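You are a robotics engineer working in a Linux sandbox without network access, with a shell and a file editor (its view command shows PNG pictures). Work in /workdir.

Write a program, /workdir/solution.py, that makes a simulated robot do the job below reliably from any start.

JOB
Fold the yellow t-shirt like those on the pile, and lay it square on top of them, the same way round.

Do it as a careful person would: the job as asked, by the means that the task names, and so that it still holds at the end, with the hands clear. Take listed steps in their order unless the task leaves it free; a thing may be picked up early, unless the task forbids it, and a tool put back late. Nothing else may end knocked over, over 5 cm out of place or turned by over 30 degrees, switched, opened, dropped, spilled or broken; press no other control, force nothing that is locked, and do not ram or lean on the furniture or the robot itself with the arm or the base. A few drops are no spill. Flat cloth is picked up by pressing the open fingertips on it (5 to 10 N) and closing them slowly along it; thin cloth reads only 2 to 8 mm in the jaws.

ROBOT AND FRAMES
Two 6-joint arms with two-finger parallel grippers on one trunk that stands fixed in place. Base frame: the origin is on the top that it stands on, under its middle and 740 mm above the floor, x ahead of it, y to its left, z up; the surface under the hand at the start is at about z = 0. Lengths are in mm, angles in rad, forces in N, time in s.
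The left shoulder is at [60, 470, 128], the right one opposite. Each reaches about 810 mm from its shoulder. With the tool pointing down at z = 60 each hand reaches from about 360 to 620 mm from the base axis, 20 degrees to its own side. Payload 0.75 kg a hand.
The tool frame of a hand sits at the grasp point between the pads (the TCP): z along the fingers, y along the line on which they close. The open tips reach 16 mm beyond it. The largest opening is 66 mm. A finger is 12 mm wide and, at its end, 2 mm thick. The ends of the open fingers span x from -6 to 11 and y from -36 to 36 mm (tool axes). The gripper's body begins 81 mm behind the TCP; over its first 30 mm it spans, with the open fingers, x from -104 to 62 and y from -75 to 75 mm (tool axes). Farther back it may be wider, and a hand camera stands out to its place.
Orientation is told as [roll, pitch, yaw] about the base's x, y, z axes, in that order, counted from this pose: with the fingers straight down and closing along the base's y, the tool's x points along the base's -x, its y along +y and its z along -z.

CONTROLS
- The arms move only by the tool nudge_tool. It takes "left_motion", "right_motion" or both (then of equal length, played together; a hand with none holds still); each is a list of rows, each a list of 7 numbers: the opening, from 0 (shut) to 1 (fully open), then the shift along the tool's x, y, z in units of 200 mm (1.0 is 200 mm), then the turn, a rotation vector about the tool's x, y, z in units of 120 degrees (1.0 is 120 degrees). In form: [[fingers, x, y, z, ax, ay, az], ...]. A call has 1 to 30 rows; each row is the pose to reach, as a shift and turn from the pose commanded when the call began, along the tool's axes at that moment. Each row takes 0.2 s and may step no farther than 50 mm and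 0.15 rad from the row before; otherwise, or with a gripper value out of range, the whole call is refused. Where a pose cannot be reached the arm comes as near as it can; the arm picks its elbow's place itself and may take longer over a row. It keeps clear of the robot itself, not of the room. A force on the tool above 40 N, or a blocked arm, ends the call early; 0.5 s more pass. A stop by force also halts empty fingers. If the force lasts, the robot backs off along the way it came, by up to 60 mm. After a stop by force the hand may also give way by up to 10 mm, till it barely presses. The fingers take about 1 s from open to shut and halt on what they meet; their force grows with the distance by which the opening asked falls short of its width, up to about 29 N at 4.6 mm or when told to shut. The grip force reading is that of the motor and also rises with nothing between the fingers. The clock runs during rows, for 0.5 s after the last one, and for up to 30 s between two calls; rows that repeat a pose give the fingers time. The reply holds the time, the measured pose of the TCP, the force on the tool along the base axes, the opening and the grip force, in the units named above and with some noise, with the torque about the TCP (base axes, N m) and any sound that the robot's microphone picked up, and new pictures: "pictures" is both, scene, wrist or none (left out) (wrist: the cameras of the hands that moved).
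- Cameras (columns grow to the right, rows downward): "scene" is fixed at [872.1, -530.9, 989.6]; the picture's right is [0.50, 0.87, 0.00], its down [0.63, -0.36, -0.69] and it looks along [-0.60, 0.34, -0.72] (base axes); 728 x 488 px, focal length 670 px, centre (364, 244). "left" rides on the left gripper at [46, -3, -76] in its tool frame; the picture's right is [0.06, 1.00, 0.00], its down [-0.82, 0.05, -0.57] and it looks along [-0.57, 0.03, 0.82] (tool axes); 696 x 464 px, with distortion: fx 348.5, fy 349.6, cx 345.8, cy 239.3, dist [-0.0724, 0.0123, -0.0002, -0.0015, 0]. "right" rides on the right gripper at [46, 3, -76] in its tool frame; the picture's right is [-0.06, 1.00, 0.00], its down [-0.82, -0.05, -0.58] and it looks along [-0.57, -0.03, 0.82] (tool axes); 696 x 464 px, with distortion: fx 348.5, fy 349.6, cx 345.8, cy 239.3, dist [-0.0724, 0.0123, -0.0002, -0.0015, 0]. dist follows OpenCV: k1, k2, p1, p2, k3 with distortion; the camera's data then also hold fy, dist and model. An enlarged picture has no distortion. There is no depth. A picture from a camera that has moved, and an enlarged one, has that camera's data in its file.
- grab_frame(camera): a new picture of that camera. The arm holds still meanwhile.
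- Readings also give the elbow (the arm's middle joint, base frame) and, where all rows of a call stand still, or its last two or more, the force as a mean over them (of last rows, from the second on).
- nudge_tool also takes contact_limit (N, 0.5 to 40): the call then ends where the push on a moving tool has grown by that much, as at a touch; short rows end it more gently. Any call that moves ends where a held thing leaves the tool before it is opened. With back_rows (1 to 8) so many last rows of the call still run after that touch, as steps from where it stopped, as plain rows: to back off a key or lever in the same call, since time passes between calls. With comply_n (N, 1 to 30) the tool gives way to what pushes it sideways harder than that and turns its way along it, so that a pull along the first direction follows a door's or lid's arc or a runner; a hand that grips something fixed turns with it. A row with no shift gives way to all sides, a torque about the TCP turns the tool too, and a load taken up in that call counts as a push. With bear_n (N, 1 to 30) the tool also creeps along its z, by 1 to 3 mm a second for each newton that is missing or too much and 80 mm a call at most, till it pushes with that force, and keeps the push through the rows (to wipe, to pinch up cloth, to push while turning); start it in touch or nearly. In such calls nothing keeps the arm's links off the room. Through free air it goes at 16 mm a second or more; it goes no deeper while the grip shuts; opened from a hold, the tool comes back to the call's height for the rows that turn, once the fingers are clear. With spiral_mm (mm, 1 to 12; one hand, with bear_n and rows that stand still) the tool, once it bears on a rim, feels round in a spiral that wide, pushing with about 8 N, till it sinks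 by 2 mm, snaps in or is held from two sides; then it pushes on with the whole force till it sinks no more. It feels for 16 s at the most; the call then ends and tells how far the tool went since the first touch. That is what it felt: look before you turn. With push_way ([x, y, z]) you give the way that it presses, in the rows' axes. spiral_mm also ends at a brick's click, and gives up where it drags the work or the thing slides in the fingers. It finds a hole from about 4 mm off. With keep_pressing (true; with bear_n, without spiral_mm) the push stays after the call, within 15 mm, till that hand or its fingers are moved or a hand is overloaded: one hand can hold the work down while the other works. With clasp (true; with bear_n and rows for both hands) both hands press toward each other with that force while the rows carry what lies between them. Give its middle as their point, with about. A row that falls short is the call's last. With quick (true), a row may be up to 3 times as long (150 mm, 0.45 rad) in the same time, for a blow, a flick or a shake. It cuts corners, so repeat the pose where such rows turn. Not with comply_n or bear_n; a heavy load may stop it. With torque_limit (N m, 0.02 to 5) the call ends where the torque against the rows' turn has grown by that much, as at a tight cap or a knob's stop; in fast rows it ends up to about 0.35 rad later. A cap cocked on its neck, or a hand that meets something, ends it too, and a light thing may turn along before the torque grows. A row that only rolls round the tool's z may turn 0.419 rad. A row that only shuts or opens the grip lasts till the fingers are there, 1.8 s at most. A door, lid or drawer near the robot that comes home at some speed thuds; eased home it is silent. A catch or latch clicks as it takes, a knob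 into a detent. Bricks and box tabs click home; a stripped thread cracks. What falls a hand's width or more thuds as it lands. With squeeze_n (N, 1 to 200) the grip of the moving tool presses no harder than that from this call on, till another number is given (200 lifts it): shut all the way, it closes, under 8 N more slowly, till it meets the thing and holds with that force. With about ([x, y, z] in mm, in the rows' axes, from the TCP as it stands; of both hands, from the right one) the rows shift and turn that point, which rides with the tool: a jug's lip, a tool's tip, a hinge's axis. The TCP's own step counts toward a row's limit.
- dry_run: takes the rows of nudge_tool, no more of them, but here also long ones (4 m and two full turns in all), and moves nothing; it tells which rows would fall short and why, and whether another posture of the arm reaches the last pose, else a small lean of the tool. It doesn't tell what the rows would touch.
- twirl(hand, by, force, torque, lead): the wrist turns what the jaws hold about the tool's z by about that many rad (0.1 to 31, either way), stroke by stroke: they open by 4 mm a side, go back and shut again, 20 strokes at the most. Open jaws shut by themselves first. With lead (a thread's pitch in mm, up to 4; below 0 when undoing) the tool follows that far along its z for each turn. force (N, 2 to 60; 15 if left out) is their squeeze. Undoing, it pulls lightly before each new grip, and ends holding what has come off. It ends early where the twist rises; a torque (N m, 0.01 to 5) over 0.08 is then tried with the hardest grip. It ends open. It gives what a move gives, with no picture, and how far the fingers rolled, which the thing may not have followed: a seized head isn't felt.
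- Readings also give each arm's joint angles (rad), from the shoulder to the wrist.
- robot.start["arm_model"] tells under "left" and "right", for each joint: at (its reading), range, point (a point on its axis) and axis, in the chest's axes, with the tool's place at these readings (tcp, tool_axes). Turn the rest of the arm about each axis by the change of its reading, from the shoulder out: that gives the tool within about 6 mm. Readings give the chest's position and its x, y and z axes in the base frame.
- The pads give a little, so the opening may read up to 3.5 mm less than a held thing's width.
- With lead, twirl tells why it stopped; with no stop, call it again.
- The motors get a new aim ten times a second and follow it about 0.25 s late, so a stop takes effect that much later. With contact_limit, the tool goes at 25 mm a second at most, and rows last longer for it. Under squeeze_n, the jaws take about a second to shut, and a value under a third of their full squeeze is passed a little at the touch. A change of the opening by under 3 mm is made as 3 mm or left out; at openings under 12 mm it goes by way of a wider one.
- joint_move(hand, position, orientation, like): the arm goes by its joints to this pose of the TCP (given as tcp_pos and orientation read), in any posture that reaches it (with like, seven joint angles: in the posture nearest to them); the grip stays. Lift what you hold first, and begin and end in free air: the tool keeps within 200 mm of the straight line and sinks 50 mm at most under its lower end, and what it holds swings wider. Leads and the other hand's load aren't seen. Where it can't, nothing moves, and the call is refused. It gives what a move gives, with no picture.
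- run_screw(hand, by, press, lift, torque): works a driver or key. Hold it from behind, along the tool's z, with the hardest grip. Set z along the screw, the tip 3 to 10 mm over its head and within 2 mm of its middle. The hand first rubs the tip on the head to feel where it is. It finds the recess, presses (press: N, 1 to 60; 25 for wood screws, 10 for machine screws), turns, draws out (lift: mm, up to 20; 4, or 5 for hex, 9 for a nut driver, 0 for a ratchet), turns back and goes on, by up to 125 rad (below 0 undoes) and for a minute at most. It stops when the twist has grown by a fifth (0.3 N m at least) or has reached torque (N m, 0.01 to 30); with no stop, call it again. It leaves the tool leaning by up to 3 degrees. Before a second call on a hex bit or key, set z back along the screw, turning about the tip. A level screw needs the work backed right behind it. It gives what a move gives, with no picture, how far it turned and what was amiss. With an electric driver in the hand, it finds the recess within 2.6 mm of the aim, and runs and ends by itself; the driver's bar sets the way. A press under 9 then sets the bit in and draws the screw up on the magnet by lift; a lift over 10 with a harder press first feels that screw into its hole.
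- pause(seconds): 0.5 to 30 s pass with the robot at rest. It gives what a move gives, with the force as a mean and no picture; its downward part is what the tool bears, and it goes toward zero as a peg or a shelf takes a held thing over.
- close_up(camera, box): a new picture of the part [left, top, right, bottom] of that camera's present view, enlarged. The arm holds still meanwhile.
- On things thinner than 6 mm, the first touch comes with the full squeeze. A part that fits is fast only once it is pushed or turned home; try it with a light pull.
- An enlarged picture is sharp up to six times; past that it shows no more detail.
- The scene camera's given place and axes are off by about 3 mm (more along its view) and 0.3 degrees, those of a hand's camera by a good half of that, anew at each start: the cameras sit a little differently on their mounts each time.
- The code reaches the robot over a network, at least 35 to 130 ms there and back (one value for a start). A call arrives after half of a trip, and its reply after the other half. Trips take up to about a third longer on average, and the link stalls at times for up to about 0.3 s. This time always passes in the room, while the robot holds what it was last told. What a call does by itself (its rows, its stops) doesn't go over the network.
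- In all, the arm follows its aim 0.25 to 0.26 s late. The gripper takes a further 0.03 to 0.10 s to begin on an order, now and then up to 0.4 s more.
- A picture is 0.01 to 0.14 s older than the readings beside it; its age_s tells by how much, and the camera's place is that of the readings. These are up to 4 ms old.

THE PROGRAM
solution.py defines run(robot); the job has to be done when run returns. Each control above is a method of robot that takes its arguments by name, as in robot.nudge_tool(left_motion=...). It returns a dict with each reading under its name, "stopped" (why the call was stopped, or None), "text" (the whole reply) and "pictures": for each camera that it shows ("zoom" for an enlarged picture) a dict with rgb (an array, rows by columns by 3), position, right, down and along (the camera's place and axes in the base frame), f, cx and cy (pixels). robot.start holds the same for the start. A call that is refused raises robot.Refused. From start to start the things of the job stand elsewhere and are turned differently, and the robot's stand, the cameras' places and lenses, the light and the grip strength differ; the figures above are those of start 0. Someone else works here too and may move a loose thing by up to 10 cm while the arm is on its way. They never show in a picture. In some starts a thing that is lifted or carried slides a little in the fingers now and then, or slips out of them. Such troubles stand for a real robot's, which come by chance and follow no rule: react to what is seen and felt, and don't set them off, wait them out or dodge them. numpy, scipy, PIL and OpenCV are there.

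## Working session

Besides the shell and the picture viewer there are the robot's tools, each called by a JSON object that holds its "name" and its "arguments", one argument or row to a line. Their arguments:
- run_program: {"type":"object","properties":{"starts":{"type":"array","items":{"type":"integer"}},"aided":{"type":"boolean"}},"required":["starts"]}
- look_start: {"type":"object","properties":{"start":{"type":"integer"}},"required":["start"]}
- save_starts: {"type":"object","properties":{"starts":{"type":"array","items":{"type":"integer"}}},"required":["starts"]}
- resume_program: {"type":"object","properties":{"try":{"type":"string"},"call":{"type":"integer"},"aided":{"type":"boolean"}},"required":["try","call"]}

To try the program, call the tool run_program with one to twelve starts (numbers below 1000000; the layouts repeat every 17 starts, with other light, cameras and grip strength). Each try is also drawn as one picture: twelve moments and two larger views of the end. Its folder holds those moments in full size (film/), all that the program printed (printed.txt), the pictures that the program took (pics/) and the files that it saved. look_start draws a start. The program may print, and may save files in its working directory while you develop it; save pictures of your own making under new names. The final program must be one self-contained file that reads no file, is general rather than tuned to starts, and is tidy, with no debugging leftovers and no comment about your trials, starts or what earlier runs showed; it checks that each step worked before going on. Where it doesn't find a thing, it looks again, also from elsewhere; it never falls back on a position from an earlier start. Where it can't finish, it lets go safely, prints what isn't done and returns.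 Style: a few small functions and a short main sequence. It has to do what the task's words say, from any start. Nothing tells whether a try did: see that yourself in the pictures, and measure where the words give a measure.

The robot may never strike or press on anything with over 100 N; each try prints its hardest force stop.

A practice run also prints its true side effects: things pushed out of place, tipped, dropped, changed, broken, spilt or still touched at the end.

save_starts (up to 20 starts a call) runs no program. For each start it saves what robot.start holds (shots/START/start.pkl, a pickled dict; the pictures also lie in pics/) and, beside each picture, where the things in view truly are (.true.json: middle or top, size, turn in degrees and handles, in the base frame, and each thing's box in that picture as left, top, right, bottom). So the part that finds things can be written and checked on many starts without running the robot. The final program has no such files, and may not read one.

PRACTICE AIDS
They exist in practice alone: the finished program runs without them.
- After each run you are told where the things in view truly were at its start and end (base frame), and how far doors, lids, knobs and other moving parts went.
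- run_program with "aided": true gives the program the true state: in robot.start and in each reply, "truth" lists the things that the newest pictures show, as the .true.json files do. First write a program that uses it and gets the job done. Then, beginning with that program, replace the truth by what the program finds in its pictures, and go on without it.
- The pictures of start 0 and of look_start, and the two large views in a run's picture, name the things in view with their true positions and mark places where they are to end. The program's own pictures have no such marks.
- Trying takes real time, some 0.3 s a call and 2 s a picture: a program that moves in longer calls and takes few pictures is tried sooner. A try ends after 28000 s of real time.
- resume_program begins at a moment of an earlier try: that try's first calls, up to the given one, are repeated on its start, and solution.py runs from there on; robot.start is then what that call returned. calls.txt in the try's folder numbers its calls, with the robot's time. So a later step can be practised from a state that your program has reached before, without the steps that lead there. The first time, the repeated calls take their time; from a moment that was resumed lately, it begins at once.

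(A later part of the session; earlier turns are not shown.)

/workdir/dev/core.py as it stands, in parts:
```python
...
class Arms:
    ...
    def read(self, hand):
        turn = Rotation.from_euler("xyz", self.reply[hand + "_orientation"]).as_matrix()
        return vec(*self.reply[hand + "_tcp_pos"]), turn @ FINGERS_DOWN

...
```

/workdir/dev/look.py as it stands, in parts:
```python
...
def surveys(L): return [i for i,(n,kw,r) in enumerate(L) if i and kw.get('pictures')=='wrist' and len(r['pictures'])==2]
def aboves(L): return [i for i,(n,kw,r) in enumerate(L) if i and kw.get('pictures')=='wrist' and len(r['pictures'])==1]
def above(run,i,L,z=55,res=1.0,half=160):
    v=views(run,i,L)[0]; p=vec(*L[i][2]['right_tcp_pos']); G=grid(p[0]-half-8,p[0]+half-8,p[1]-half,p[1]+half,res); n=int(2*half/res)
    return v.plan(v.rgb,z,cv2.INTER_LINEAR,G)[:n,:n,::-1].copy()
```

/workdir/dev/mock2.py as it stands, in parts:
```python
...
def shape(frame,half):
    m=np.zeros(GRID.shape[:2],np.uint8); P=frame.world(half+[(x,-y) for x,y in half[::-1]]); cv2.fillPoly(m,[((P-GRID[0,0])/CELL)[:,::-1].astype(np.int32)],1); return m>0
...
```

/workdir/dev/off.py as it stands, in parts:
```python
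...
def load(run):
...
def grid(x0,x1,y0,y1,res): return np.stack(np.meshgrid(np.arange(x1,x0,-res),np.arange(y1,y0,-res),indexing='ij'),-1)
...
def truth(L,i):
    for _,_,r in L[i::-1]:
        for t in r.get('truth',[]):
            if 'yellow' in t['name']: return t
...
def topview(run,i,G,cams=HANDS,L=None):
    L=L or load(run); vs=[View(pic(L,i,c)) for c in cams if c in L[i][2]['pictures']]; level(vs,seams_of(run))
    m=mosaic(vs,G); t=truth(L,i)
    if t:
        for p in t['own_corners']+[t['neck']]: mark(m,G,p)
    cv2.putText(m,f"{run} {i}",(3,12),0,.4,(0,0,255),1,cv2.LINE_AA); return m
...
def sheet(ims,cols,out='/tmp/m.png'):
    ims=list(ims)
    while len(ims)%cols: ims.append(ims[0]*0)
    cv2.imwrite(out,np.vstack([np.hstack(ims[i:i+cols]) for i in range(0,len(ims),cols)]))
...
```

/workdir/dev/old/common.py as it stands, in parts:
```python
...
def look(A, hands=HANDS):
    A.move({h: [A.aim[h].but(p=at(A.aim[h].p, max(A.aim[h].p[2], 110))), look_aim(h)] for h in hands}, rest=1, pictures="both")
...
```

```bash
cd /workdir/dev; cat unfold.py fold.py dbg.py f2.py
```

```text
# ---------------------------------------------------------------- spreading the shirt out

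def pair_aims(left, right, opening):
    """Aims for pinching two points together; None where the hands can't."""
    turn = wrap(angle(left - right) - np.pi / 2)
    lean = inward_lean(norm(left - right))
    aims = {h: pinch_aim(h, p, turn - SIDE[h] * np.pi / 2, lean, opening) for h, p in zip(HANDS, (left, right))}
    return aims if abs(turn) < 1.9 and None not in aims.values() else None


def off_line(p, ends):
    a, b = ends
    return norm(p - a - np.clip((p - a) @ (b - a) / norm(b - a) ** 2, 0, 1) * (b - a))


def choose_hold(mask, last, chance):
    """Two corners to take next: the hem's if they show, else sharp ones that hung free in the last hold."""
    found = corners(mask)
    nearly_flat = Spread(mask).bare < 0.1
    options = []
    for i, a in enumerate(found):
        for b in found[:i]:
            width = norm(a[0] - b[0])
            if width < 160:
                continue
            free = [min(off_line(c[0], last), 300) if last else 0 for c in (a, b)]
            hem = hem_likeness(mask, a[0], b[0]) * (nearly_flat or not last or max(free) > 90)
            merit = 160 * (min(a[2], 0.7) + min(b[2], 0.7)) + 0.5 * sum(free) * (not nearly_flat) + 0.4 * min(width, 320) + 250 * hem + chance()
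            for left, right in ((a, b), (b, a)):
                options.append((merit + 30 * unit(left[0] - right[0])[1], left[0] + 17 * left[1], right[0] + 17 * right[1], hem))
    for _, left, right, hem in sorted(options, key=lambda option: -option[0]):
        aims = pair_aims(left, right, 0.5)
        if aims:
            print(f"Taking {left.round()} and {right.round()}, hem likeness {hem:.2f}")
            return aims
    raise Hitch("no two corners of the shirt are in reach")


def lift(arms, middle, turn):
    """Raises the pinched shirt till it hangs."""
    start, turned, width = span(arms)
    stations = [abreast(start + t * (middle - start), turned + t * (turn - turned), width, 80 + 400 * t) for t in (0.25, 0.5, 0.75, 1)]
    carry(arms, [{h: arms.aim[h].high(70) for h in HANDS}] + stations)


def stretch(arms):
    """Draws the hands apart till the cloth between them is taut; gives their distance."""
    width = span(arms)[2]
    for _ in range(12):
        arms.bear(HANDS, 3.5, vec(0, 1, 0), 7)
        for hand in HANDS:
            arms.settle(hand)
        before, width = width, span(arms)[2]
        if width - before < 14 or width > 510:
            break
    print(f"Taut at {width:.0f} mm")
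    return width - 7


def hang_and_lay(arms, pile_edge):
    """Lifts the pinched shirt, pulls it taut and draws it down flat, away from the robot; gives the held points."""
    lift(arms, vec(380, 20), 0)
    width = stretch(arms)
    half = max(width / 2 + 15, 240)
    y = max(min(0, 255 - half), pile_edge + half)
    carry(arms, [abreast(vec(115, y), 0, width, 470)], step=35, rest=2)
    carry(arms, [abreast(vec(x, y), 0, width, z) for x, z in ((175, 385), (470, 90), (562, 13))], step=35)
    release(arms, 0.3, vec(26, 0))
    return [arms.tips(hand)[:2] for hand in HANDS]


def swap_hands(arms, eyes):
    """Sets the held hem down along x and takes each corner with the other hand, which turns the shirt over."""
    width = span(arms)[2]
    lift(arms, vec(350, 180), -np.pi / 2)
    carry(arms, [abreast(vec(350, y), -np.pi / 2, width, z) for y, z in ((20, 150), (-60, 15))], step=35)
    release(arms, 0.3, vec(0, -15))
    ends = [arms.tips(hand)[:2] for hand in HANDS[::-1]]
    found = [p + 17 * inward for p, inward, sharp in corners(eyes.shirt()) if sharp > 0.4]
    aims = pair_aims(*[min(found + [end], key=lambda p: norm(p - end) or 40) for end in ends], 0.5)
    if not aims:
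        raise Hitch("the hem is out of reach")
    pinch(arms, aims)


def spread_out(arms, eyes):
    """Works the shirt flat, face down, its collar toward the robot; gives its mask and frame."""
    last, misses, dice = None, 0, np.random.default_rng(int(arms.reply["time_s"] * 10))
    for _ in range(ROUNDS):
        try:
            mask = eyes.shirt()
            spread = Spread(mask)
            print(f"bare {spread.bare:.3f} collar {spread.bare_collar:.0f} stray {spread.stray:.0f} print {eyes.print_shows}")
            if spread.bare < 0.015 and spread.bare_collar < 14 and spread.stray < 600 and not eyes.print_shows:
                return mask, spread.frame
            pinch(arms, choose_hold(mask, last, lambda: dice.normal(0, 5 + 25 * misses)))
            if spread.bare < 0.1 and eyes.print_shows:
                swap_hands(arms, eyes)
            last, misses = hang_and_lay(arms, eyes.pile_edge), 0
        except Hitch as hitch:
            print("Trying again:", hitch)
            misses += 1
            let_go(arms)
    raise Hitch("the shirt would not lie flat")


# ---------------------------------------------------------------- folding

def edge(points, axis, low, high):
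    """The farthest that the points reach along an axis, of those between low and high on the other."""
    band = points[(points[:, 1 - axis] > low) & (points[:, 1 - axis] < high), axis]
    if len(band) < 20:
        raise Hitch("an edge of the shirt is not where it should be")
    return np.percentile(band, 99)


def reaching(hand, p, z, opening=0.0, lean=0.0):
    """A hand that points straight away from its shoulder."""
    return Aim(at(p, z), heading(hand, p), lean * way(heading(hand, p)), opening)


def fold_side(arms, mask, frame, own, half):
    """Turns the side that lies toward the hand own over the line half mm from the shirt's middle."""
    other, flip = HANDS[own == "left"], vec(1, SIDE[own])
    points = frame.local(GRID[mask]) * flip
    side = edge(points, 1, -50, -15)
    spots = {own: vec(edge(points, 0, side - 40, side - 10) - 15, side - 13), other: vec(-295, edge(points, 1, -310, -280) - 16)}
    while spots[other][1] > 150 and not pinch_aim(other, frame.world(spots[other] * flip), SIDE[own], 0, 0.45):
        spots[other][1] -= 5
    places = {h: frame.world(spot * flip) for h, spot in spots.items()}
    pinch(arms, {h: pinch_aim(h, p, heading(h, p), 0, 0.45) for h, p in places.items()})
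    ends = {h: reaching(h, frame.world(vec(x, 2 * half - y + FLAP_SLACK[h == own]) * flip), 18) for h, (x, y) in spots.items()}
    arms.move({h: arch(arms.aim[h], ends[h], 0.7 * (spots[h][1] - half)) for h in HANDS}, step=25, pictures="scene")
    release(arms, 0.5)


def fold_hem(arms, mask, strip, length):
    """Lays the hem end of the strip over toward the collar, so that what is left is length long."""
    points = strip.frame.local(GRID[mask])
    collar = -edge(points * vec(-1, 1), 0, -80, 80)
    spots = {}
    for hand in HANDS:
        half = points * vec(1, SIDE[hand])
        side = edge(half, 1, strip.size[0] / 2 - 60, strip.size[0] / 2 - 25)
        spots[hand] = vec(edge(half, 0, side - 30, side - 5) - 14, SIDE[hand] * (side - 14))
    places = {h: strip.frame.world(spot) for h, spot in spots.items()}
    pinch(arms, {h: pinch_aim(h, p, heading(h, p), 0.6, 0.55) for h, p in places.items()}, 3)
    ends = {h: reaching(h, strip.frame.world((2 * (collar + length) - x + HEM_SLACK, SIDE[h] * min(abs(y), 72))), 28, lean=0.62) for h, (x, y) in spots.items()}
    arms.move({h: arch(arms.aim[h], ends[h], 135) for h in HANDS}, step=30, pictures="scene")
    release(arms, 0.5)


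FLAP_SLACK, HEM_SLACK = (6, 16), 30


def fold(arms, eyes, mask, frame, size):
    """Sides in, hem up; gives the box round the folded shirt."""
    for hand in HANDS[::-1]:
        fold_side(arms, mask, frame, hand, size[1] / 2)
        mask = eyes.shirt(8)
    strip = Box(mask)
    print("strip", strip.frame.origin.round(), strip.size.round(), round(strip.frame.turn, 2), round(strip.fill, 2), round(strip.jut))
    fold_hem(arms, mask, strip, size[0])
    parcel = Box(eyes.shirt(14))
    print("parcel", parcel.frame.origin.round(), parcel.size.round(), round(parcel.frame.turn, 2), round(parcel.fill, 2), round(parcel.jut))
    return parcel


# ---------------------------------------------------------------- stacking

def slide_pile(arms, pile, goal):
    """Pushes the pile sideways to the goal frame, with the right hand's open fingertips against its lowest shirt."""
    sense = np.sign(goal.origin[1] - pile.frame.origin[1])

    def beside(frame, gap, z):
        p = frame.world((0, -sense * (pile.size[1] / 2 + 8 + gap)))
        return Aim(at(p, z), frame.turn + np.pi / 2, 0.4 * sense * frame.axes[1], 1.0)

    arms.move({"right": [beside(pile.frame, 30, 150), beside(pile.frame, 30, 30)]})
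    arms.settle("right", 3)
    arms.move({"right": [beside(pile.frame, 25, 8)]})
    arms.move({"right": [beside(pile.frame, 0, 8), beside(goal, 0, 8)]}, step=20)
    arms.move({"right": [beside(goal, 30, 14)]})


def lay_on_pile(arms, parcel, pile):
    """Takes the folded shirt by the corners of its fold, which turns it face up, and draws it down on the pile."""
    half = parcel.size[1] / 2 - 19
    leans = {"left": 0.72, "right": 0.35}

    def both(frame, x, z, opening=0.0):
        return {h: Aim(at(frame.world((x, SIDE[h] * half)), z), frame.turn - SIDE[h] * np.pi / 2, -SIDE[h] * leans[h] * frame.axes[1], opening) for h in HANDS}

    fold_x, far = parcel.size[0] / 2, pile.size[0] / 2
    pinch(arms, both(parcel.frame, fold_x - 12, 0, 0.75), 5)
    carry(arms, [both(parcel.frame, fold_x - 50, 110), both(parcel.frame, fold_x - 120, 280), both(pile.frame, far + 20, PILE_TOP + 245)], step=30, rest=3, pictures="scene")
    carry(arms, [both(pile.frame, x, PILE_TOP + z) for x, z in ((far + 15, 205), (far - 15, 178), (80 - far, 70), (26 - far, 20))], step=20, pictures="scene")
    release(arms, 0.6, -26 * pile.frame.axes[0])
    carry(arms, [{h: arms.aim[h].but(p=arms.aim[h].p + vec(0, 40 * SIDE[h], 70)) for h in HANDS}])


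def show(name, box):
    print(name, box.frame.origin.round(), box.size.round(), round(box.frame.turn, 2), round(box.fill, 2), round(box.jut))


def stack(arms, eyes, parcel):
    """Brings the pile within reach of both hands, lays the shirt on it, and puts it back."""
    home = eyes.from_above(vec(330, eyes.pile_edge - 95), (GREEN,), PILE_TOP - 14)
    show("home", home)
    y = min(-200, parcel.frame.origin[1] - parcel.size[1] / 2 - home.size[1] / 2 - 35)
    slide_pile(arms, home, Frame((home.frame.origin[0], y), home.frame.turn))
    pile = eyes.from_above(vec(home.frame.origin[0], y), (GREEN,), PILE_TOP - 14)
    show("pile", pile)
    lay_on_pile(arms, parcel, pile)
    arms.move({"left": [Aim(vec(250, 250, 300), -0.5, grip=1.0)]})
    top = eyes.from_above(pile.frame.origin, (YELLOW, RED), PILE_TOP + 8)
    show("top", top)
    slide_pile(arms, pile, home.frame)
    show("end", eyes.from_above(home.frame.origin, (YELLOW, RED), PILE_TOP + 8))


import pickle, time, builtins
class Spy:
    """development only: logs every call"""
    def __init__(s, robot):
        s._r = robot; s.start = robot.start; s.Refused = robot.Refused; s.n = 0; s.log = []; s.f = open("log.txt", "w"); s.t0 = time.time(); s.y = None
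        s.rec("start", {}, robot.start); globals()["print"] = s.say
    def say(s, *a):
        s.f.write("## " + " ".join(str(x) for x in a) + "\n"); s.f.flush()
    def rec(s, name, kw, r):
        s.log.append((name, kw, {k: ({c: {a: b for a, b in p.items() if a != "rgb"} for c, p in v.items()} if k == "pictures" else v) for k, v in r.items()}))
        t = f"{s.n} {name[:5]} t={r.get('time_s', 0):.1f} w={time.time() - s.t0:.0f}"
        for h in HANDS:
            if h + "_motion" in kw: t += f" | {h[0]}{len(kw[h + '_motion'])} {np.round(r[h + '_tcp_pos']).astype(int).tolist()} F{np.round(r[h + '_wrist_force']).astype(int).tolist()} g{r[h + '_finger_gap']}/{r[h + '_grasp_force']:.0f}"
        t += "".join(f" {k}={v}" for k, v in kw.items() if not k.endswith("motion") and v != "none" and k != "push_way")
        ex = [l for l in r["text"].split("\n") if not l.startswith(("time_s", "left_", "right_", "chest", "left joints", "right joints"))]
        if ex and name != "close_up": t += " !! " + " / ".join(ex)[:260]
        for y in r.get("truth", []):
            if "yellow" in y["name"] and "own_corners" in y: t += f"\n      Y {np.array(y['own_corners'] + [y['neck']], int).tolist()} open {y['lies_open']} top {y['top_z']:.0f}"
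        s.f.write(t + "\n"); s.f.flush()
    def __getattr__(s, name):
        fn = getattr(s._r, name)
        def call(**kw):
            r = fn(**kw); s.n += 1; s.rec(name, kw, r)
            if s.n % 10 == 0: s.dump()
            return r
        return call
    def dump(s): pickle.dump(s.log, open("log.pkl", "wb"))
ROUNDS = 7
def run(robot):
    S = Spy(robot); arms = Arms(S)
    try:
        eyes = Eyes(arms); print(eyes.seams)
        mask, frame = spread_out(arms, eyes)
        parcel = fold(arms, eyes, mask, frame, vec(218, 185))
        stack(arms, eyes, parcel)
    except Hitch as h: print("END", h)
    finally: S.dump()
```

```bash
cd /workdir/dev; for f in sum.sh lg.sh strip.py pin.py look.py off.py f1.py variant.py mock2.py b.sh; do echo "--- $f"; cat $f; done; ls ../runs | tail -20
```

```text
--- sum.sh
#!/bin/bash
for d in $(ls -d /workdir/runs/$1_start* | sort -V); do echo -n "${d##*start}: "; grep "^##" $d/log.txt | sed 's/^## //; s/Taking.*likeness /h/; s/Taut at /T/; s/ mm//; s/bare \([0-9.]*\) collar \([0-9]*\) stray \([0-9]*\) print \(.\).*/| \1,\2,\3\4/; s/Trying again: /!/; s/  */ /g' | tail -n +2 | cut -c1-${W:-70} | tr '\n' ' '; echo; done
--- lg.sh
#!/bin/bash
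# lg.sh run [from to]
sed -n "${2:-1},${3:-999}p" /workdir/runs/$1/log.txt | sed 's/ pictures=[a-z]*//; s/push_way=.*\]//; s/ nudge//; s/ w=[0-9]*//; s/!! stops so far: [0-9]*$//' | cut -c1-${W:-200} | awk '/^      Y/{if(p!=$0 && ENVIRON["Y"]!="0")print; p=$0; next}{print}'
--- strip.py
exec(open('/workdir/dev/look.py').read())
import re
G=grid(110,690,-310,310,float(os.environ.get('R',3.4))); rows=[]; N=int(os.environ.get('N',8)); F=int(os.environ.get('F',0))
for s in sys.argv[2:]:
    run=f'{sys.argv[1]}_start{s}'; L=load(run); row=[]
    for i in surveys(L)[F:F+N]:
        m=topview(run,i,G,L=L); m[:14,:130]=0; cv2.putText(m,f'{s}:{i}',(3,11),0,.4,(255,255,255),1,cv2.LINE_AA)
        j=next((j for j in range(i+1,min(i+8,len(L))) if 'bear_n' in L[j][1]),None)
        if j:
            for h,c in zip(HANDS,((255,0,0),(0,120,0))):
                r=L[j][2]; ax=Rotation.from_euler('xyz',r[h+'_orientation']).as_matrix()@FINGERS_DOWN
                cv2.circle(m,px(G,vec(*r[h+'_tcp_pos'])+16*ax[:,2]),2,c,-1)
        row.append(m)
    rows+=row+[np.zeros((*G.shape[:2],3),np.uint8)]*(N-len(row))
sheet(rows,N)
--- pin.py
exec(open('/workdir/dev/look.py').read())
def tips(r,h):
    ax=Rotation.from_euler('xyz',r[h+'_orientation']).as_matrix()@FINGERS_DOWN; return vec(*r[h+'_tcp_pos'])+16*ax[:,2],ax
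rows=[]
for d in sorted(glob.glob(f'/workdir/runs/{sys.argv[1]}_start*')):
    run=os.path.basename(d); L=load(run)
    for i in range(3,len(L)):
        kw=L[i][1]
        if all(len(kw.get(h+'_motion',[]))>=1 and kw[h+'_motion'][-1][0]==0 for h in HANDS) and L[i-1][2]['left_finger_gap']>15 and 'bear_n' in L[i-1][1]:
            for h in HANDS:
                b=next(j for j in (i-1,i-2,i-3) if h+'_motion' in L[j][1])
                p,ax=tips(L[i][2],h); p0,_=tips(L[b][2],h); pd,_=tips(L[i-3][2],h)
                rows.append((L[i][2][h+'_finger_gap'],run[4:],i,h[0],*p[:2],pd[2],p0[2],p[2],L[i-3][2][h+'_wrist_force'][2],L[b][2][h+'_wrist_force'][2],L[i][2][h+'_wrist_force'][2],np.arccos(-ax[2,2]),ax[2,1],L[b][2]['time_s']-L[b-1][2]['time_s']))
print('gap run call hand x y | z down,bear,shut | F down,bear,shut | lean tilt dt')
for r in sorted(rows):
    if r[0]<1.0: print('%.1f %s %d %s %.0f %.0f | %.1f %.1f %.1f | %.0f %.0f %.0f | %.2f %.2f %.1f'%r)
H=np.array([r[6:] for r in rows if r[0]>=1]); print(len(H),'hits; pct 10/50/90'); print(np.percentile(H,(10,50,90),axis=0)); print(np.histogram([r[0] for r in rows],[0,.5,1,1.5,2,2.5,3,4,6,10,30])[0])
--- look.py
exec(open('/workdir/dev/off.py').read())
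def surveys(L): return [i for i,(n,kw,r) in enumerate(L) if i and kw.get('pictures')=='wrist' and len(r['pictures'])==2]
def aboves(L): return [i for i,(n,kw,r) in enumerate(L) if i and kw.get('pictures')=='wrist' and len(r['pictures'])==1]
def above(run,i,L,z=55,res=1.0,half=160):
    v=views(run,i,L)[0]; p=vec(*L[i][2]['right_tcp_pos']); G=grid(p[0]-half-8,p[0]+half-8,p[1]-half,p[1]+half,res); n=int(2*half/res)
    return v.plan(v.rgb,z,cv2.INTER_LINEAR,G)[:n,:n,::-1].copy()
--- off.py
for _f in ('core','vision','shapes'): exec(open(f'/workdir/dev/{_f}.py').read())
import pickle,time,glob,os,sys
np.set_printoptions(precision=1,suppress=True,linewidth=200)
def load(run):
    run='/workdir/runs/'+run if not run.startswith('/') else run
    L=pickle.load(open(run+'/log.pkl','rb'))
    n=sorted({int(os.path.basename(f)[:3]) for f in glob.glob(run+'/pics/*.png')}); k=0
    for _,_,r in L:
        if r.get('pictures'):
            for c,p in r['pictures'].items(): p['file']=f"{run}/pics/{n[k]:03d}_{c}.png"
            k+=1
    return L
def pic(L,i,c):
    p=dict(L[i][2]['pictures'][c]); p['rgb']=cv2.imread(p['file'])[...,::-1].copy(); return p
def seams_of(run):
    s=int(run.split('start')[-1])%17; d=pickle.load(open(f'/workdir/shots/{s}/start.pkl','rb'))
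    se=find_seams(View(d['pictures']['scene'])); return level([View(d['pictures'][c]) for c in HANDS],se,True)
def grid(x0,x1,y0,y1,res): return np.stack(np.meshgrid(np.arange(x1,x0,-res),np.arange(y1,y0,-res),indexing='ij'),-1)
def mosaic(views,G,z=4):
    acc=np.zeros((*G.shape[:2],3)); w=np.zeros(G.shape[:2])
    for v in views:
        ok=cv2.erode(((v.kind!=DARK)&(v.kind!=0)).astype(np.uint8)|cv2.morphologyEx(((v.kind!=DARK)&(v.kind!=0)).astype(np.uint8),cv2.MORPH_CLOSE,disc(3)),disc(2))
        k=v.plan(ok,z,grid=G)*(np.linalg.norm(np.dstack([G,0*G[...,0]])-v.place,axis=2)/500)**-8+1e-9*v.plan(ok*0+1,z,grid=G)
        acc+=v.plan(v.rgb,z,cv2.INTER_LINEAR,G)*k[...,None]; w+=k
    return (acc/np.maximum(w,1e-12)[...,None])[...,::-1].astype(np.uint8).copy()
def truth(L,i):
    for _,_,r in L[i::-1]:
        for t in r.get('truth',[]):
            if 'yellow' in t['name']: return t
def mark(m,G,p,col=(0,0,255),r=3):
    res=G[0,0,0]-G[1,0,0]; cv2.circle(m,(int(round((G[0,0,1]-p[1])/res)),int(round((G[0,0,0]-p[0])/res))),r,col,1,cv2.LINE_AA)
def topview(run,i,G,cams=HANDS,L=None):
    L=L or load(run); vs=[View(pic(L,i,c)) for c in cams if c in L[i][2]['pictures']]; level(vs,seams_of(run))
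    m=mosaic(vs,G); t=truth(L,i)
    if t:
        for p in t['own_corners']+[t['neck']]: mark(m,G,p)
    cv2.putText(m,f"{run} {i}",(3,12),0,.4,(0,0,255),1,cv2.LINE_AA); return m
def looks(L): return [i for i,(n,kw,r) in enumerate(L) if 'right' in r.get('pictures',{}) and 'left' in r['pictures'] and i and abs(r['right_tcp_pos'][2]-410)<15 and abs(r['right_tcp_pos'][0]-200)<15]
def sheet(ims,cols,out='/tmp/m.png'):
    ims=list(ims)
    while len(ims)%cols: ims.append(ims[0]*0)
    cv2.imwrite(out,np.vstack([np.hstack(ims[i:i+cols]) for i in range(0,len(ims),cols)]))
def views(run,i,L=None):
    L=L or load(run); vs=[View(pic(L,i,c)) for c in HANDS if c in L[i][2]['pictures']]; level(vs,seams_of(run)); return vs
def px(G,p): res=G[0,0,0]-G[1,0,0]; return (int(round((G[0,0,1]-p[1])/res)),int(round((G[0,0,0]-p[0])/res)))
def poly(m,G,pts,col): cv2.polylines(m,[np.array([px(G,p) for p in pts])],True,col,1,cv2.LINE_AA)
--- f1.py
def run(robot):
    S = Spy(robot); arms = Arms(S)
    try:
        eyes = Eyes.__new__(Eyes); eyes.arms = arms; eyes.seams = vec(65, 175)
        mask = eyes.shirt(); sp = Spread(mask); print(sp.frame.origin, sp.frame.turn)
        parcel = fold(arms, eyes, mask, sp.frame, vec(225, 185))
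        stack(arms, eyes, parcel)
    finally: S.dump()
--- variant.py
import os
def variant():
    try:
        for k in range(99):
            try: os.mkdir(f"/workdir/dev/lock/{k}"); return k
            except FileExistsError: pass
    except Exception as e:
        print("no lock", e); return int(time.time() * 1000) % 3
--- mock2.py
"""kinematic check of the motion primitives, without pictures"""
import sys,os,pickle
for _f in ('core','vision','shapes','hands','unfold','fold','mock'): exec(open(f'/workdir/dev/{_f}.py').read())
def fresh(name):
    print('--',name); L=pickle.load(open('/workdir/runs/019_start9/log.pkl','rb')); M=Mock(L[-1][2]); return Arms(M)
def shape(frame,half):
    m=np.zeros(GRID.shape[:2],np.uint8); P=frame.world(half+[(x,-y) for x,y in half[::-1]]); cv2.fillPoly(m,[((P-GRID[0,0])/CELL)[:,::-1].astype(np.int32)],1); return m>0
class B:
    def __init__(s,o,size): s.frame=Frame(o,0); s.size=vec(*size)
def home(A): A.travel({h:[A.aim[h].high(max(A.aim[h].p[2],120)),Aim(vec(185,200*SIDE[h],395),-.25*SIDE[h],(-.15,0),1.)] for h in HANDS})
if 'f' in sys.argv[1]:
  for o in ((600,0),(638,6),(600,60)):
    A=fresh(f'fold {o}'); F=Frame(o,0); m=shape(F,BODY[:1]+SLEEVE+BODY[3:])
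    try:
        for h in HANDS: fold_side(A,m,F,h,92); home(A)
        m=shape(F,[(0,92),(-410,92),(-431,60)]); fold_hem(A,m,Box(m),225); home(A)
    except Hitch as e: print(e)
if 'p' in sys.argv[1]:
  for p in ((321,-485),(371,-485),(371,-335),(321,-285)):
    A=fresh(f'pile {p}'); P=B(p,(229,189)); Q=B((p[0],-215),(229,189))
    def above(p): A.move({'right':[A.aim['right'].high(max(120,A.aim['right'].p[2])),Aim(at(p,290),0.,(-.45,0),1.)]})
    above(p); slide_pile(A,P,Q.frame); above(Q.frame.origin); lay_on_pile(A,B((285,10),(225,185)),Q); A.move({"left": [Aim(vec(250, 250, 300), -0.5, grip=1.0)]}); above(Q.frame.origin); slide_pile(A,Q,P.frame); above(p)
if 'u' in sys.argv[1]:
  for l,r,e in (((260,-70),(260,-220),-390),((380,130),(330,0),-190),((170,150),(170,-150),-240),((200,-60),(490,-60),-240),((490,-40),(200,-60),-240),((590,150),(590,-150),-390),((300,280),(250,-220),-240),((200,200),(400,60),-240)):
    A=fresh(f'hold {l} {r}'); a=pair_aims(vec(*l),vec(*r),.5)
    if not a: print('no aims'); continue
    pinch(A,a); hang_and_lay(A,e); home(A)
  A=fresh('swap'); pinch(A,pair_aims(vec(590,150),vec(590,-150),.5))
  class E:
    def shirt(s): home(A); return shape(Frame((350,-90),-np.pi/2),BODY)
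  swap_hands(A,E()); hang_and_lay(A,-240)
--- b.sh
#!/bin/bash
cd /workdir/dev; cat "$@" > ../solution.py; python3 -m py_compile ../solution.py && echo built
015_start9
016_start9
017_start9
018_start9
019_start9
020_start9
021_start9
022_start9
023_start0
023_start1
023_start10
023_start11
023_start12
023_start2
023_start3
023_start4
023_start5
023_start6
023_start7
023_start8
```

View /workdir/start0/pics/000_scene.png

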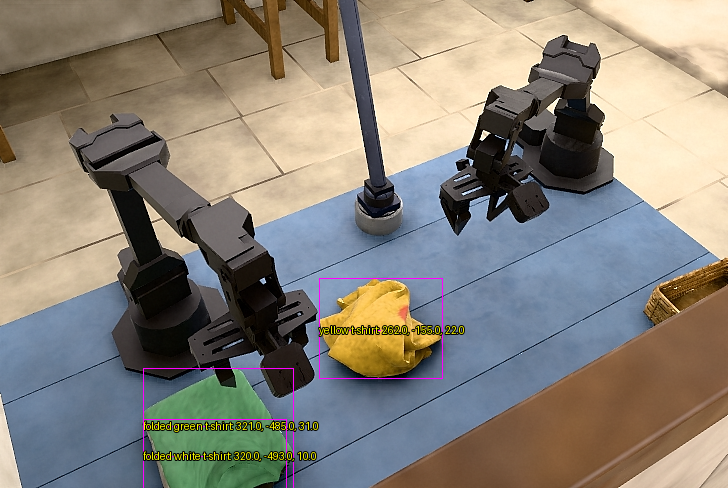

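```bash
cd /workdir/dev; ./sum.sh 023; python3 pin.py 023; rm -f /tmp/m.png; N=8 R=3.4 python3 strip.py 023 0 1 3 4 6 7
```

```text
0: | 0.644,53,0F h0.00 T404 | 0.202,35,0F h0.39 T382 | 0.087,52,6804T h0.95 T321 | 0.005,22,0T h0.97 T325 | 0.007,22,0F h0.99 T318 | 0.007,22,0F h1.00 T318 | 0.002,11,0F END a pinch missed the cloth 
1: | 0.637,53,0F h0.00 !a pinch missed the cloth | 0.645,53,0F h0.00 T407 | 0.201,35,0F h0.46 T359 | 0.082,52,8676T h1.00 T319 | 0.005,17,0T h0.97 T318 | 0.033,35,0F h1.00 T316 | 0.051,32,0F h1.00 T318 END the shirt would not lie flat 
2: | 0.644,53,0F h0.00 T374 | 0.108,53,720T h0.88 T303 | 0.419,53,0F h0.00 !a pinch missed the cloth | 0.408,53,0F h0.00 T445 | 0.111,53,6084T h1.00 !a pinch missed the cloth | 0.114,53,6012T h1.00 !a pinch missed the cloth | 0.113,53,5760T h1.00 T322 END the shirt would not lie flat 
3: | 0.644,53,0F h0.00 T412 | 0.193,31,0F h0.53 T368 | 0.083,45,11520T h0.92 T314 | 0.009,19,0T h0.83 !a pinch missed the cloth | 0.014,19,0T h0.74 T304 | 0.029,40,0F h0.93 T306 | 0.008,14,0F strip [383. 7.] [414. 212.] 0.0 0.95 27 parcel [288. 1.] [231. 225.] 0.0 0.91 19 home [ 316. -333.] [212. 178.] 0.03 0.99 7 pile [ 316. -233.] [212. 179.] 0.07 0.99 8 END a pinch missed the cloth 
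4: | 0.630,53,0F h0.00 T431 | 0.297,53,432F h1.00 T313 | 0.109,52,216F h0.98 T361 | 0.119,53,4248T h1.00 !a pinch missed the cloth | 0.122,53,5868T h0.94 T310 | 0.000,8,0F END a pinch missed the cloth 
5: | 0.641,53,0F h0.00 !a pinch missed the cloth | 0.642,53,0F h0.00 T526 !a hand fell short | 0.682,53,0F h0.00 T226 | 0.168,53,540F h0.00 !a pinch missed the cloth | 0.167,53,360F h0.00 T238 | 0.111,52,648T h0.00 T363 | 0.152,42,6048F h0.00 T249 END the shirt would not lie flat 
6: | 0.650,53,0F h0.00 !a pinch missed the cloth | 0.645,53,0F h0.00 T405 | 0.221,35,0F h0.31 !a pinch missed the cloth | 0.214,35,0F h0.66 T370 | 0.088,52,4896T h0.98 T322 | 0.005,8,0T h1.00 !a pinch missed the cloth | 0.002,9,0T h0.99 !a pinch missed the cloth END the shirt would not lie flat 
7: | 0.643,53,0F h0.00 T413 | 0.209,35,0F h0.27 T346 | 0.082,52,9432T h1.00 T310 | 0.010,25,0T h1.00 T291 | 0.015,25,0F h1.00 T323 | 0.015,26,0F h1.00 !a pinch missed the cloth | 0.021,29,0F h1.00 T327 END the shirt would not lie flat 
8: | 0.635,53,0F h0.00 !a pinch missed the cloth | 0.637,53,0F h0.00 T184 | 0.413,53,0F h0.00 T355 | 0.101,45,7884T h0.00 T375 !stopped in row 10 (right hand): the held thing left the tool; the com | 0.361,52,0F h0.00 !a pinch missed the cloth | 0.360,52,0F h0.36 !a pinch missed the cloth | 0.365,53,0F h0.00 T450 END the shirt would not lie flat 
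10: | 0.642,53,0F h0.00 T402 | 0.198,38,0F h0.63 T380 | 0.077,52,8964T h0.94 T328 | 0.000,7,0T h1.00 !a pinch missed the cloth | 0.217,53,0F h1.00 !a pinch missed the cloth | 0.220,52,0F h1.00 !a pinch missed the cloth | 0.217,53,0F h1.00 !a pinch missed the cloth END the shirt would not lie flat 
11: | 0.639,53,0F h0.00 !a pinch missed the cloth | 0.643,53,0F h0.00 T407 | 0.200,35,0F h0.49 T363 | 0.090,52,3888T h0.70 T377 | 0.099,53,6696F h1.00 !a pinch missed the cloth | 0.100,53,7308F h0.31 T355 | 0.106,53,1188T h1.00 T326 END the shirt would not lie flat 
12: | 0.632,53,0F h0.00 !a pinch missed the cloth | 0.634,53,0F h0.00 !a pinch missed the cloth | 0.632,53,0F h0.00 !a pinch missed the cloth | 0.636,53,0F h0.00 T343 | 0.143,35,0T h0.40 T366 | 0.106,52,2484F h0.31 !a pinch missed the cloth | 0.107,52,2412F h1.00 T304 END the shirt would not lie flat 
gap run call hand x y | z down,bear,shut | F down,bear,shut | lean tilt dt
0.0 start0 125 l 564 149 | 11.2 9.0 8.3 | -1 2 2 | 0.03 -0.01 1.2
0.0 start1 6 r 450 63 | 12.0 10.2 5.4 | 1 4 0 | 0.35 -0.11 1.0
0.0 start10 76 l 205 -55 | 13.9 8.5 5.7 | 3 3 0 | 0.01 -0.00 1.0
0.0 start10 85 l 205 -60 | 12.1 4.9 3.4 | 3 2 3 | 0.01 -0.00 1.6
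0.0 start10 94 l 205 -61 | 12.5 6.8 3.7 | 3 4 1 | 0.01 -0.00 1.0
0.0 start10 103 l 206 -61 | 13.5 8.2 4.7 | 3 4 -0 | 0.01 -0.00 1.0
0.0 start11 7 r 434 -185 | 10.7 4.9 3.3 | 3 2 2 | 0.24 -0.00 1.0
0.0 start11 70 l 575 155 | 15.3 10.8 9.8 | 4 2 2 | 0.07 0.03 0.9
0.0 start12 6 r 477 -201 | 10.9 5.3 3.7 | 3 2 4 | 0.22 -0.00 0.9
0.0 start12 14 r 476 -203 | 9.8 4.3 3.6 | 2 3 9 | 0.23 0.01 1.0
0.0 start12 62 r 314 -204 | 11.9 6.5 5.5 | 2 4 2 | 0.01 -0.01 0.9
0.0 start2 36 l 156 290 | 9.9 7.4 6.1 | 2 3 2 | 0.02 0.01 1.0
0.0 start2 57 r 258 -117 | 10.0 4.6 3.2 | 3 4 1 | 0.01 -0.01 1.0
0.0 start2 64 r 257 -123 | 10.6 4.8 2.8 | 1 3 1 | 0.01 -0.01 1.5
0.0 start3 64 l 596 155 | 9.8 7.5 4.9 | 0 7 6 | 0.14 0.12 1.0
0.0 start3 139 r 391 -93 | 15.6 9.2 7.6 | 3 3 2 | 0.36 -0.00 1.0
0.0 start4 52 l 580 134 | 13.4 8.5 7.7 | 1 3 1 | 0.14 0.06 1.0
0.0 start4 82 r 303 166 | 12.4 7.9 5.1 | 1 2 -0 | 0.41 -0.01 1.0
0.0 start5 7 r 459 -123 | 11.7 5.4 3.9 | 2 2 1 | 0.23 0.00 1.0
0.0 start5 48 r 300 -137 | 11.7 5.5 4.0 | 2 2 2 | 0.01 0.01 1.5
0.0 start6 6 r 442 11 | 11.7 6.6 2.3 | 2 2 0 | 0.24 -0.09 1.1
0.0 start6 31 r 422 -221 | 12.2 9.2 5.8 | 5 5 2 | 0.01 -0.01 1.0
0.0 start6 78 l 570 139 | 10.3 9.0 4.6 | -1 2 0 | 0.08 0.06 1.0
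0.0 start6 85 l 570 135 | 12.1 10.0 6.0 | -1 1 2 | 0.08 0.06 1.0
0.0 start7 102 l 567 141 | 11.2 6.9 6.3 | 3 9 2 | 0.07 0.06 1.0
0.0 start8 6 r 439 -119 | 10.8 4.8 2.9 | 2 3 2 | 0.24 0.00 0.9
0.0 start8 58 l 271 250 | 11.6 5.9 5.0 | 2 3 2 | 0.01 0.01 0.9
0.0 start8 58 r 296 -46 | 10.4 4.3 2.8 | 2 3 1 | 0.01 -0.00 1.0
0.0 start8 65 r 291 -47 | 11.6 5.6 4.4 | 2 2 2 | 0.01 -0.00 1.0
0.2 start12 23 r 475 -124 | 9.1 7.6 6.9 | 1 8 9 | 0.36 -0.01 1.0
0.4 start6 6 l 272 122 | 13.5 7.8 5.3 | 2 3 2 | 0.22 0.00 1.0
0.8 start1 6 l 247 109 | 13.1 7.0 5.1 | 3 3 2 | 0.22 -0.01 1.0
168 hits; pct 10/50/90
[[ 8.8  3.5  2.1  0.4  1.7  0.6  0.  -0.1  0.9]
 [10.9  6.   4.3  2.   2.8  3.   0.1 -0.   1. ]
 [13.4  9.3  8.   3.1  7.   6.4  0.4  0.1  1.5]]
[31  1  2 20 43 27 40 35  1  0]
```

View /tmp/m.png

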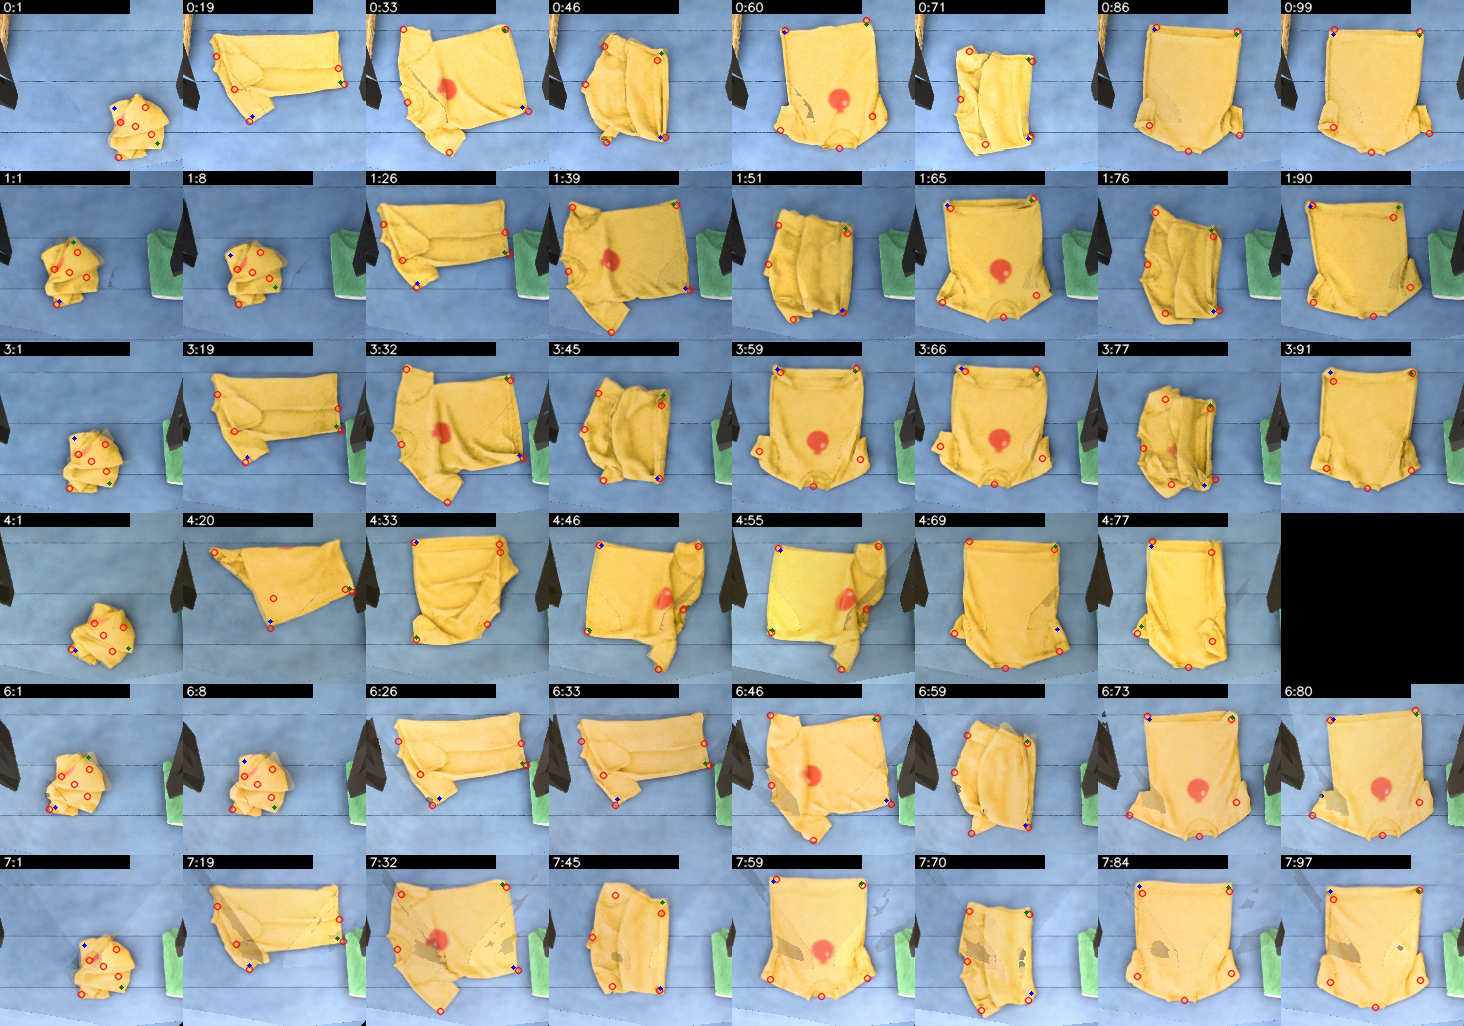

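```bash
cd /workdir/dev; ls old; cat old/e14.py; cat > /tmp/a.py <<'E'
exec(open('/workdir/dev/look.py').read())
G=grid(130,690,-290,290,1.25)
ims=[]
for run,i in (('022_start9',None),('023_start0',99),('023_start7',84),('023_start6',73),('023_start3',91),('023_start4',69)):
    L=load(run); i=i or surveys(L)[0]; ims.append(topview(run,i,G,L=L))
sheet(ims,3)
L=load('022_start9')
for t in L[-1][2].get('truth',[]): print(t)
E
rm -f /tmp/m.png; python3 /tmp/a.py
```

```text
common.py
common2.py
common3.py
common4.py
core.py
dbg.py
e1.py
e10.py
e11.py
e12.py
e13.py
e14.py
e15.py
e2.py
e3.py
e4.py
e5.py
e6.py
e7.py
e8.py
e9.py
lib0.py
mock.py
off.py
t1.py
tops.py
vis0.py
vision.py
def run(robot):
    S = Spy(robot); A = Strict(S)
    try:
        ends = {"left": vec(226, 190), "right": vec(224, -108)}
        take(A, {h: grip_aim(h, p, vec(1, 0), 0.5, near=-1.57 * SIDE[h]) for h, p in ends.items()})
        w = np.linalg.norm(A.read("left")[0] - A.read("right")[0])
        def both(h, x, z): return Aim(vec(x, SIDE[h] * w / 2, z), -1.57 * SIDE[h])
        A.move({h: [up(A, h, 80), both(h, 400, 300), both(h, 420, 490)] for h in HANDS})
        A.play({h: [(*A.told[h], A.aim[h])] * 5 for h in ["right"]}, bear_n=3, push_way=list(map(float, A.told["right"][1].T @ vec(0, -1, 0))))
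        A.resync("right", 0.0); A.aim["right"] = A.aim["right"].but(yaw=1.57, lean=vec(0, 0)); S.say("taut", w, np.linalg.norm(A.read("left")[0] - A.read("right")[0]))
        w = np.linalg.norm(A.read("left")[0] - A.read("right")[0]) - 6
        A.move({h: [both(h, 125, 480)] for h in HANDS}, step=30, rest=3, pictures="both")
        A.move({h: [both(h, 190, 400), both(h, 500, 100), both(h, 590, 26)] for h in HANDS}, step=35, pictures="scene")
        drop(A, HANDS, vec(1, 0), 1); look(A)
    finally: S.dump()
{'name': 'yellow t-shirt', 'centre': [320.0, -336.0, 58.0], 'corners': [[451.0, -395.0, 49.0], [417.0, -242.0, 50.0], [212.0, -268.0, 58.0], [244.0, -428.0, 60.0]], 'top_z': 85.0, 'own_corners': [[420.0, -411.0, 48.0], [365.0, -263.0, 49.0], [363.0, -316.0, 47.0], [382.0, -365.0, 52.0]], 'lies_open': 0.28, 'neck': [435.0, -317.0, 43.0]}
{'name': 'folded green t-shirt', 'centre': [332.0, -335.0, 31.0], 'size': [189.0, 229.0, 21.0], 'yaw': -88.0, 'tilt': 0, 'foot_top_z': [21.0, 42.0]}
{'name': 'folded white t-shirt', 'centre': [332.0, -340.0, 10.0], 'size': [189.0, 229.0, 21.0], 'yaw': -90.0, 'tilt': 0, 'foot_top_z': [-2.0, 22.0]}
```

View /tmp/m.png

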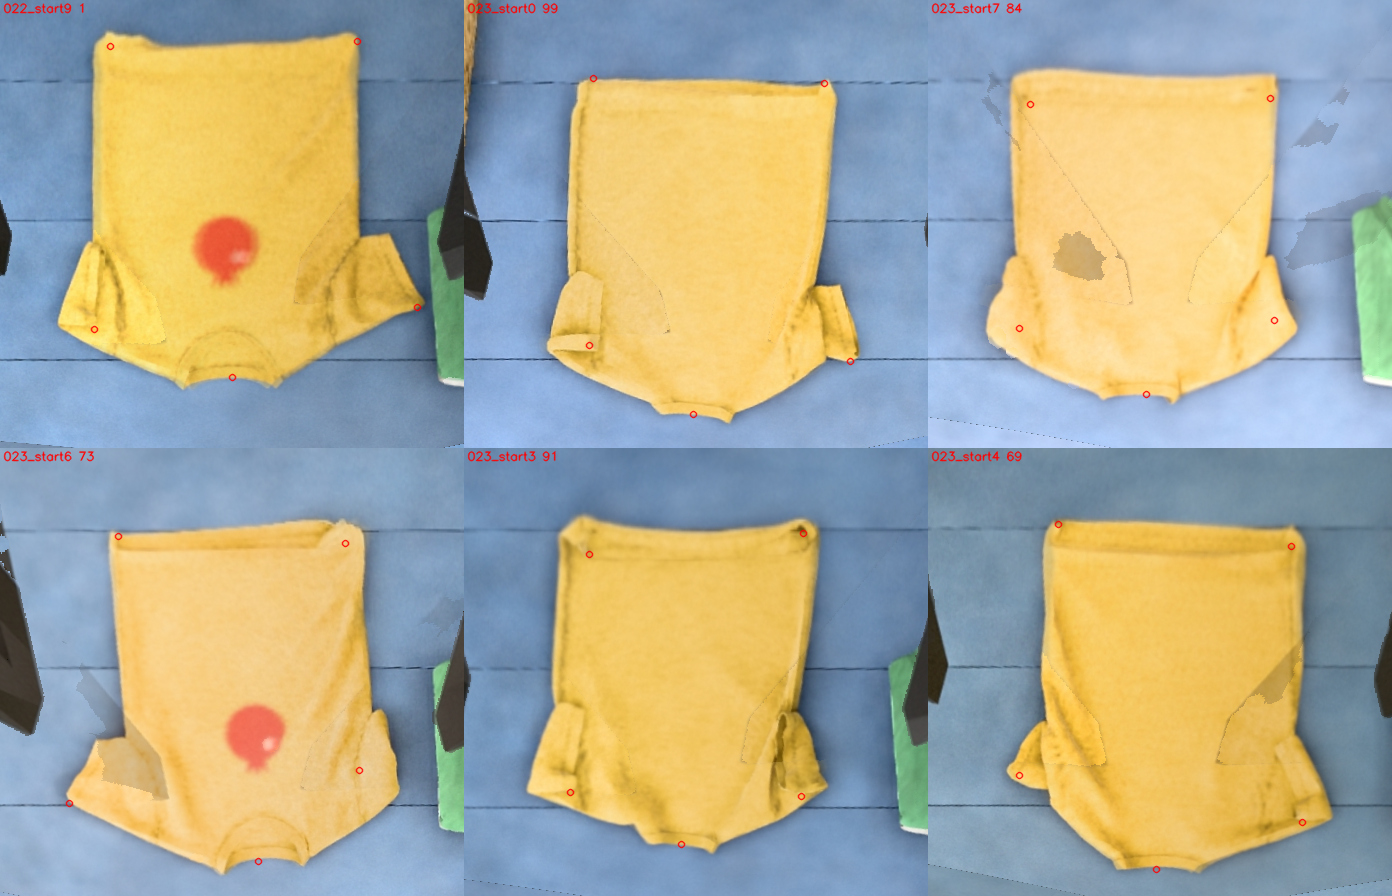

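```bash
cd /workdir/dev; cat > /tmp/a.py <<'E'
exec(open('/workdir/dev/look.py').read())
G=grid(170,670,-250,250,1.1)
run='022_start9'; L=load(run); ims=[topview(run,i,G,L=L) for i in surveys(L)[1:]]
n=G.shape[0]
ims+=[cv2.resize(above(run,i,L,res=0.7),(n,n)) for i in aboves(L)[1:]]
sheet(ims,3)
for i in surveys(L)+aboves(L): print(i,truth(L,i)['top_z'])
E
rm -f /tmp/m.png; python3 /tmp/a.py; ls ../runs/022_start9 ../runs/022_start9/film
```

```text
1 28.0
9 32.0
17 56.0
25 57.0
26 57.0
31 57.0
43 86.0
48 85.0
../runs/022_start9:
calls.txt
film
film.png
log.pkl
log.txt
pics
printed.txt
solution.py

../runs/022_start9/film:
00_170s.png
01_174s.png
02_184s.png
03_204s.png
04_214s.png
05_226s.png
06_237s.png
07_251s.png
08_266s.png
09_274s.png
10_289s.png
11_296s.png
```

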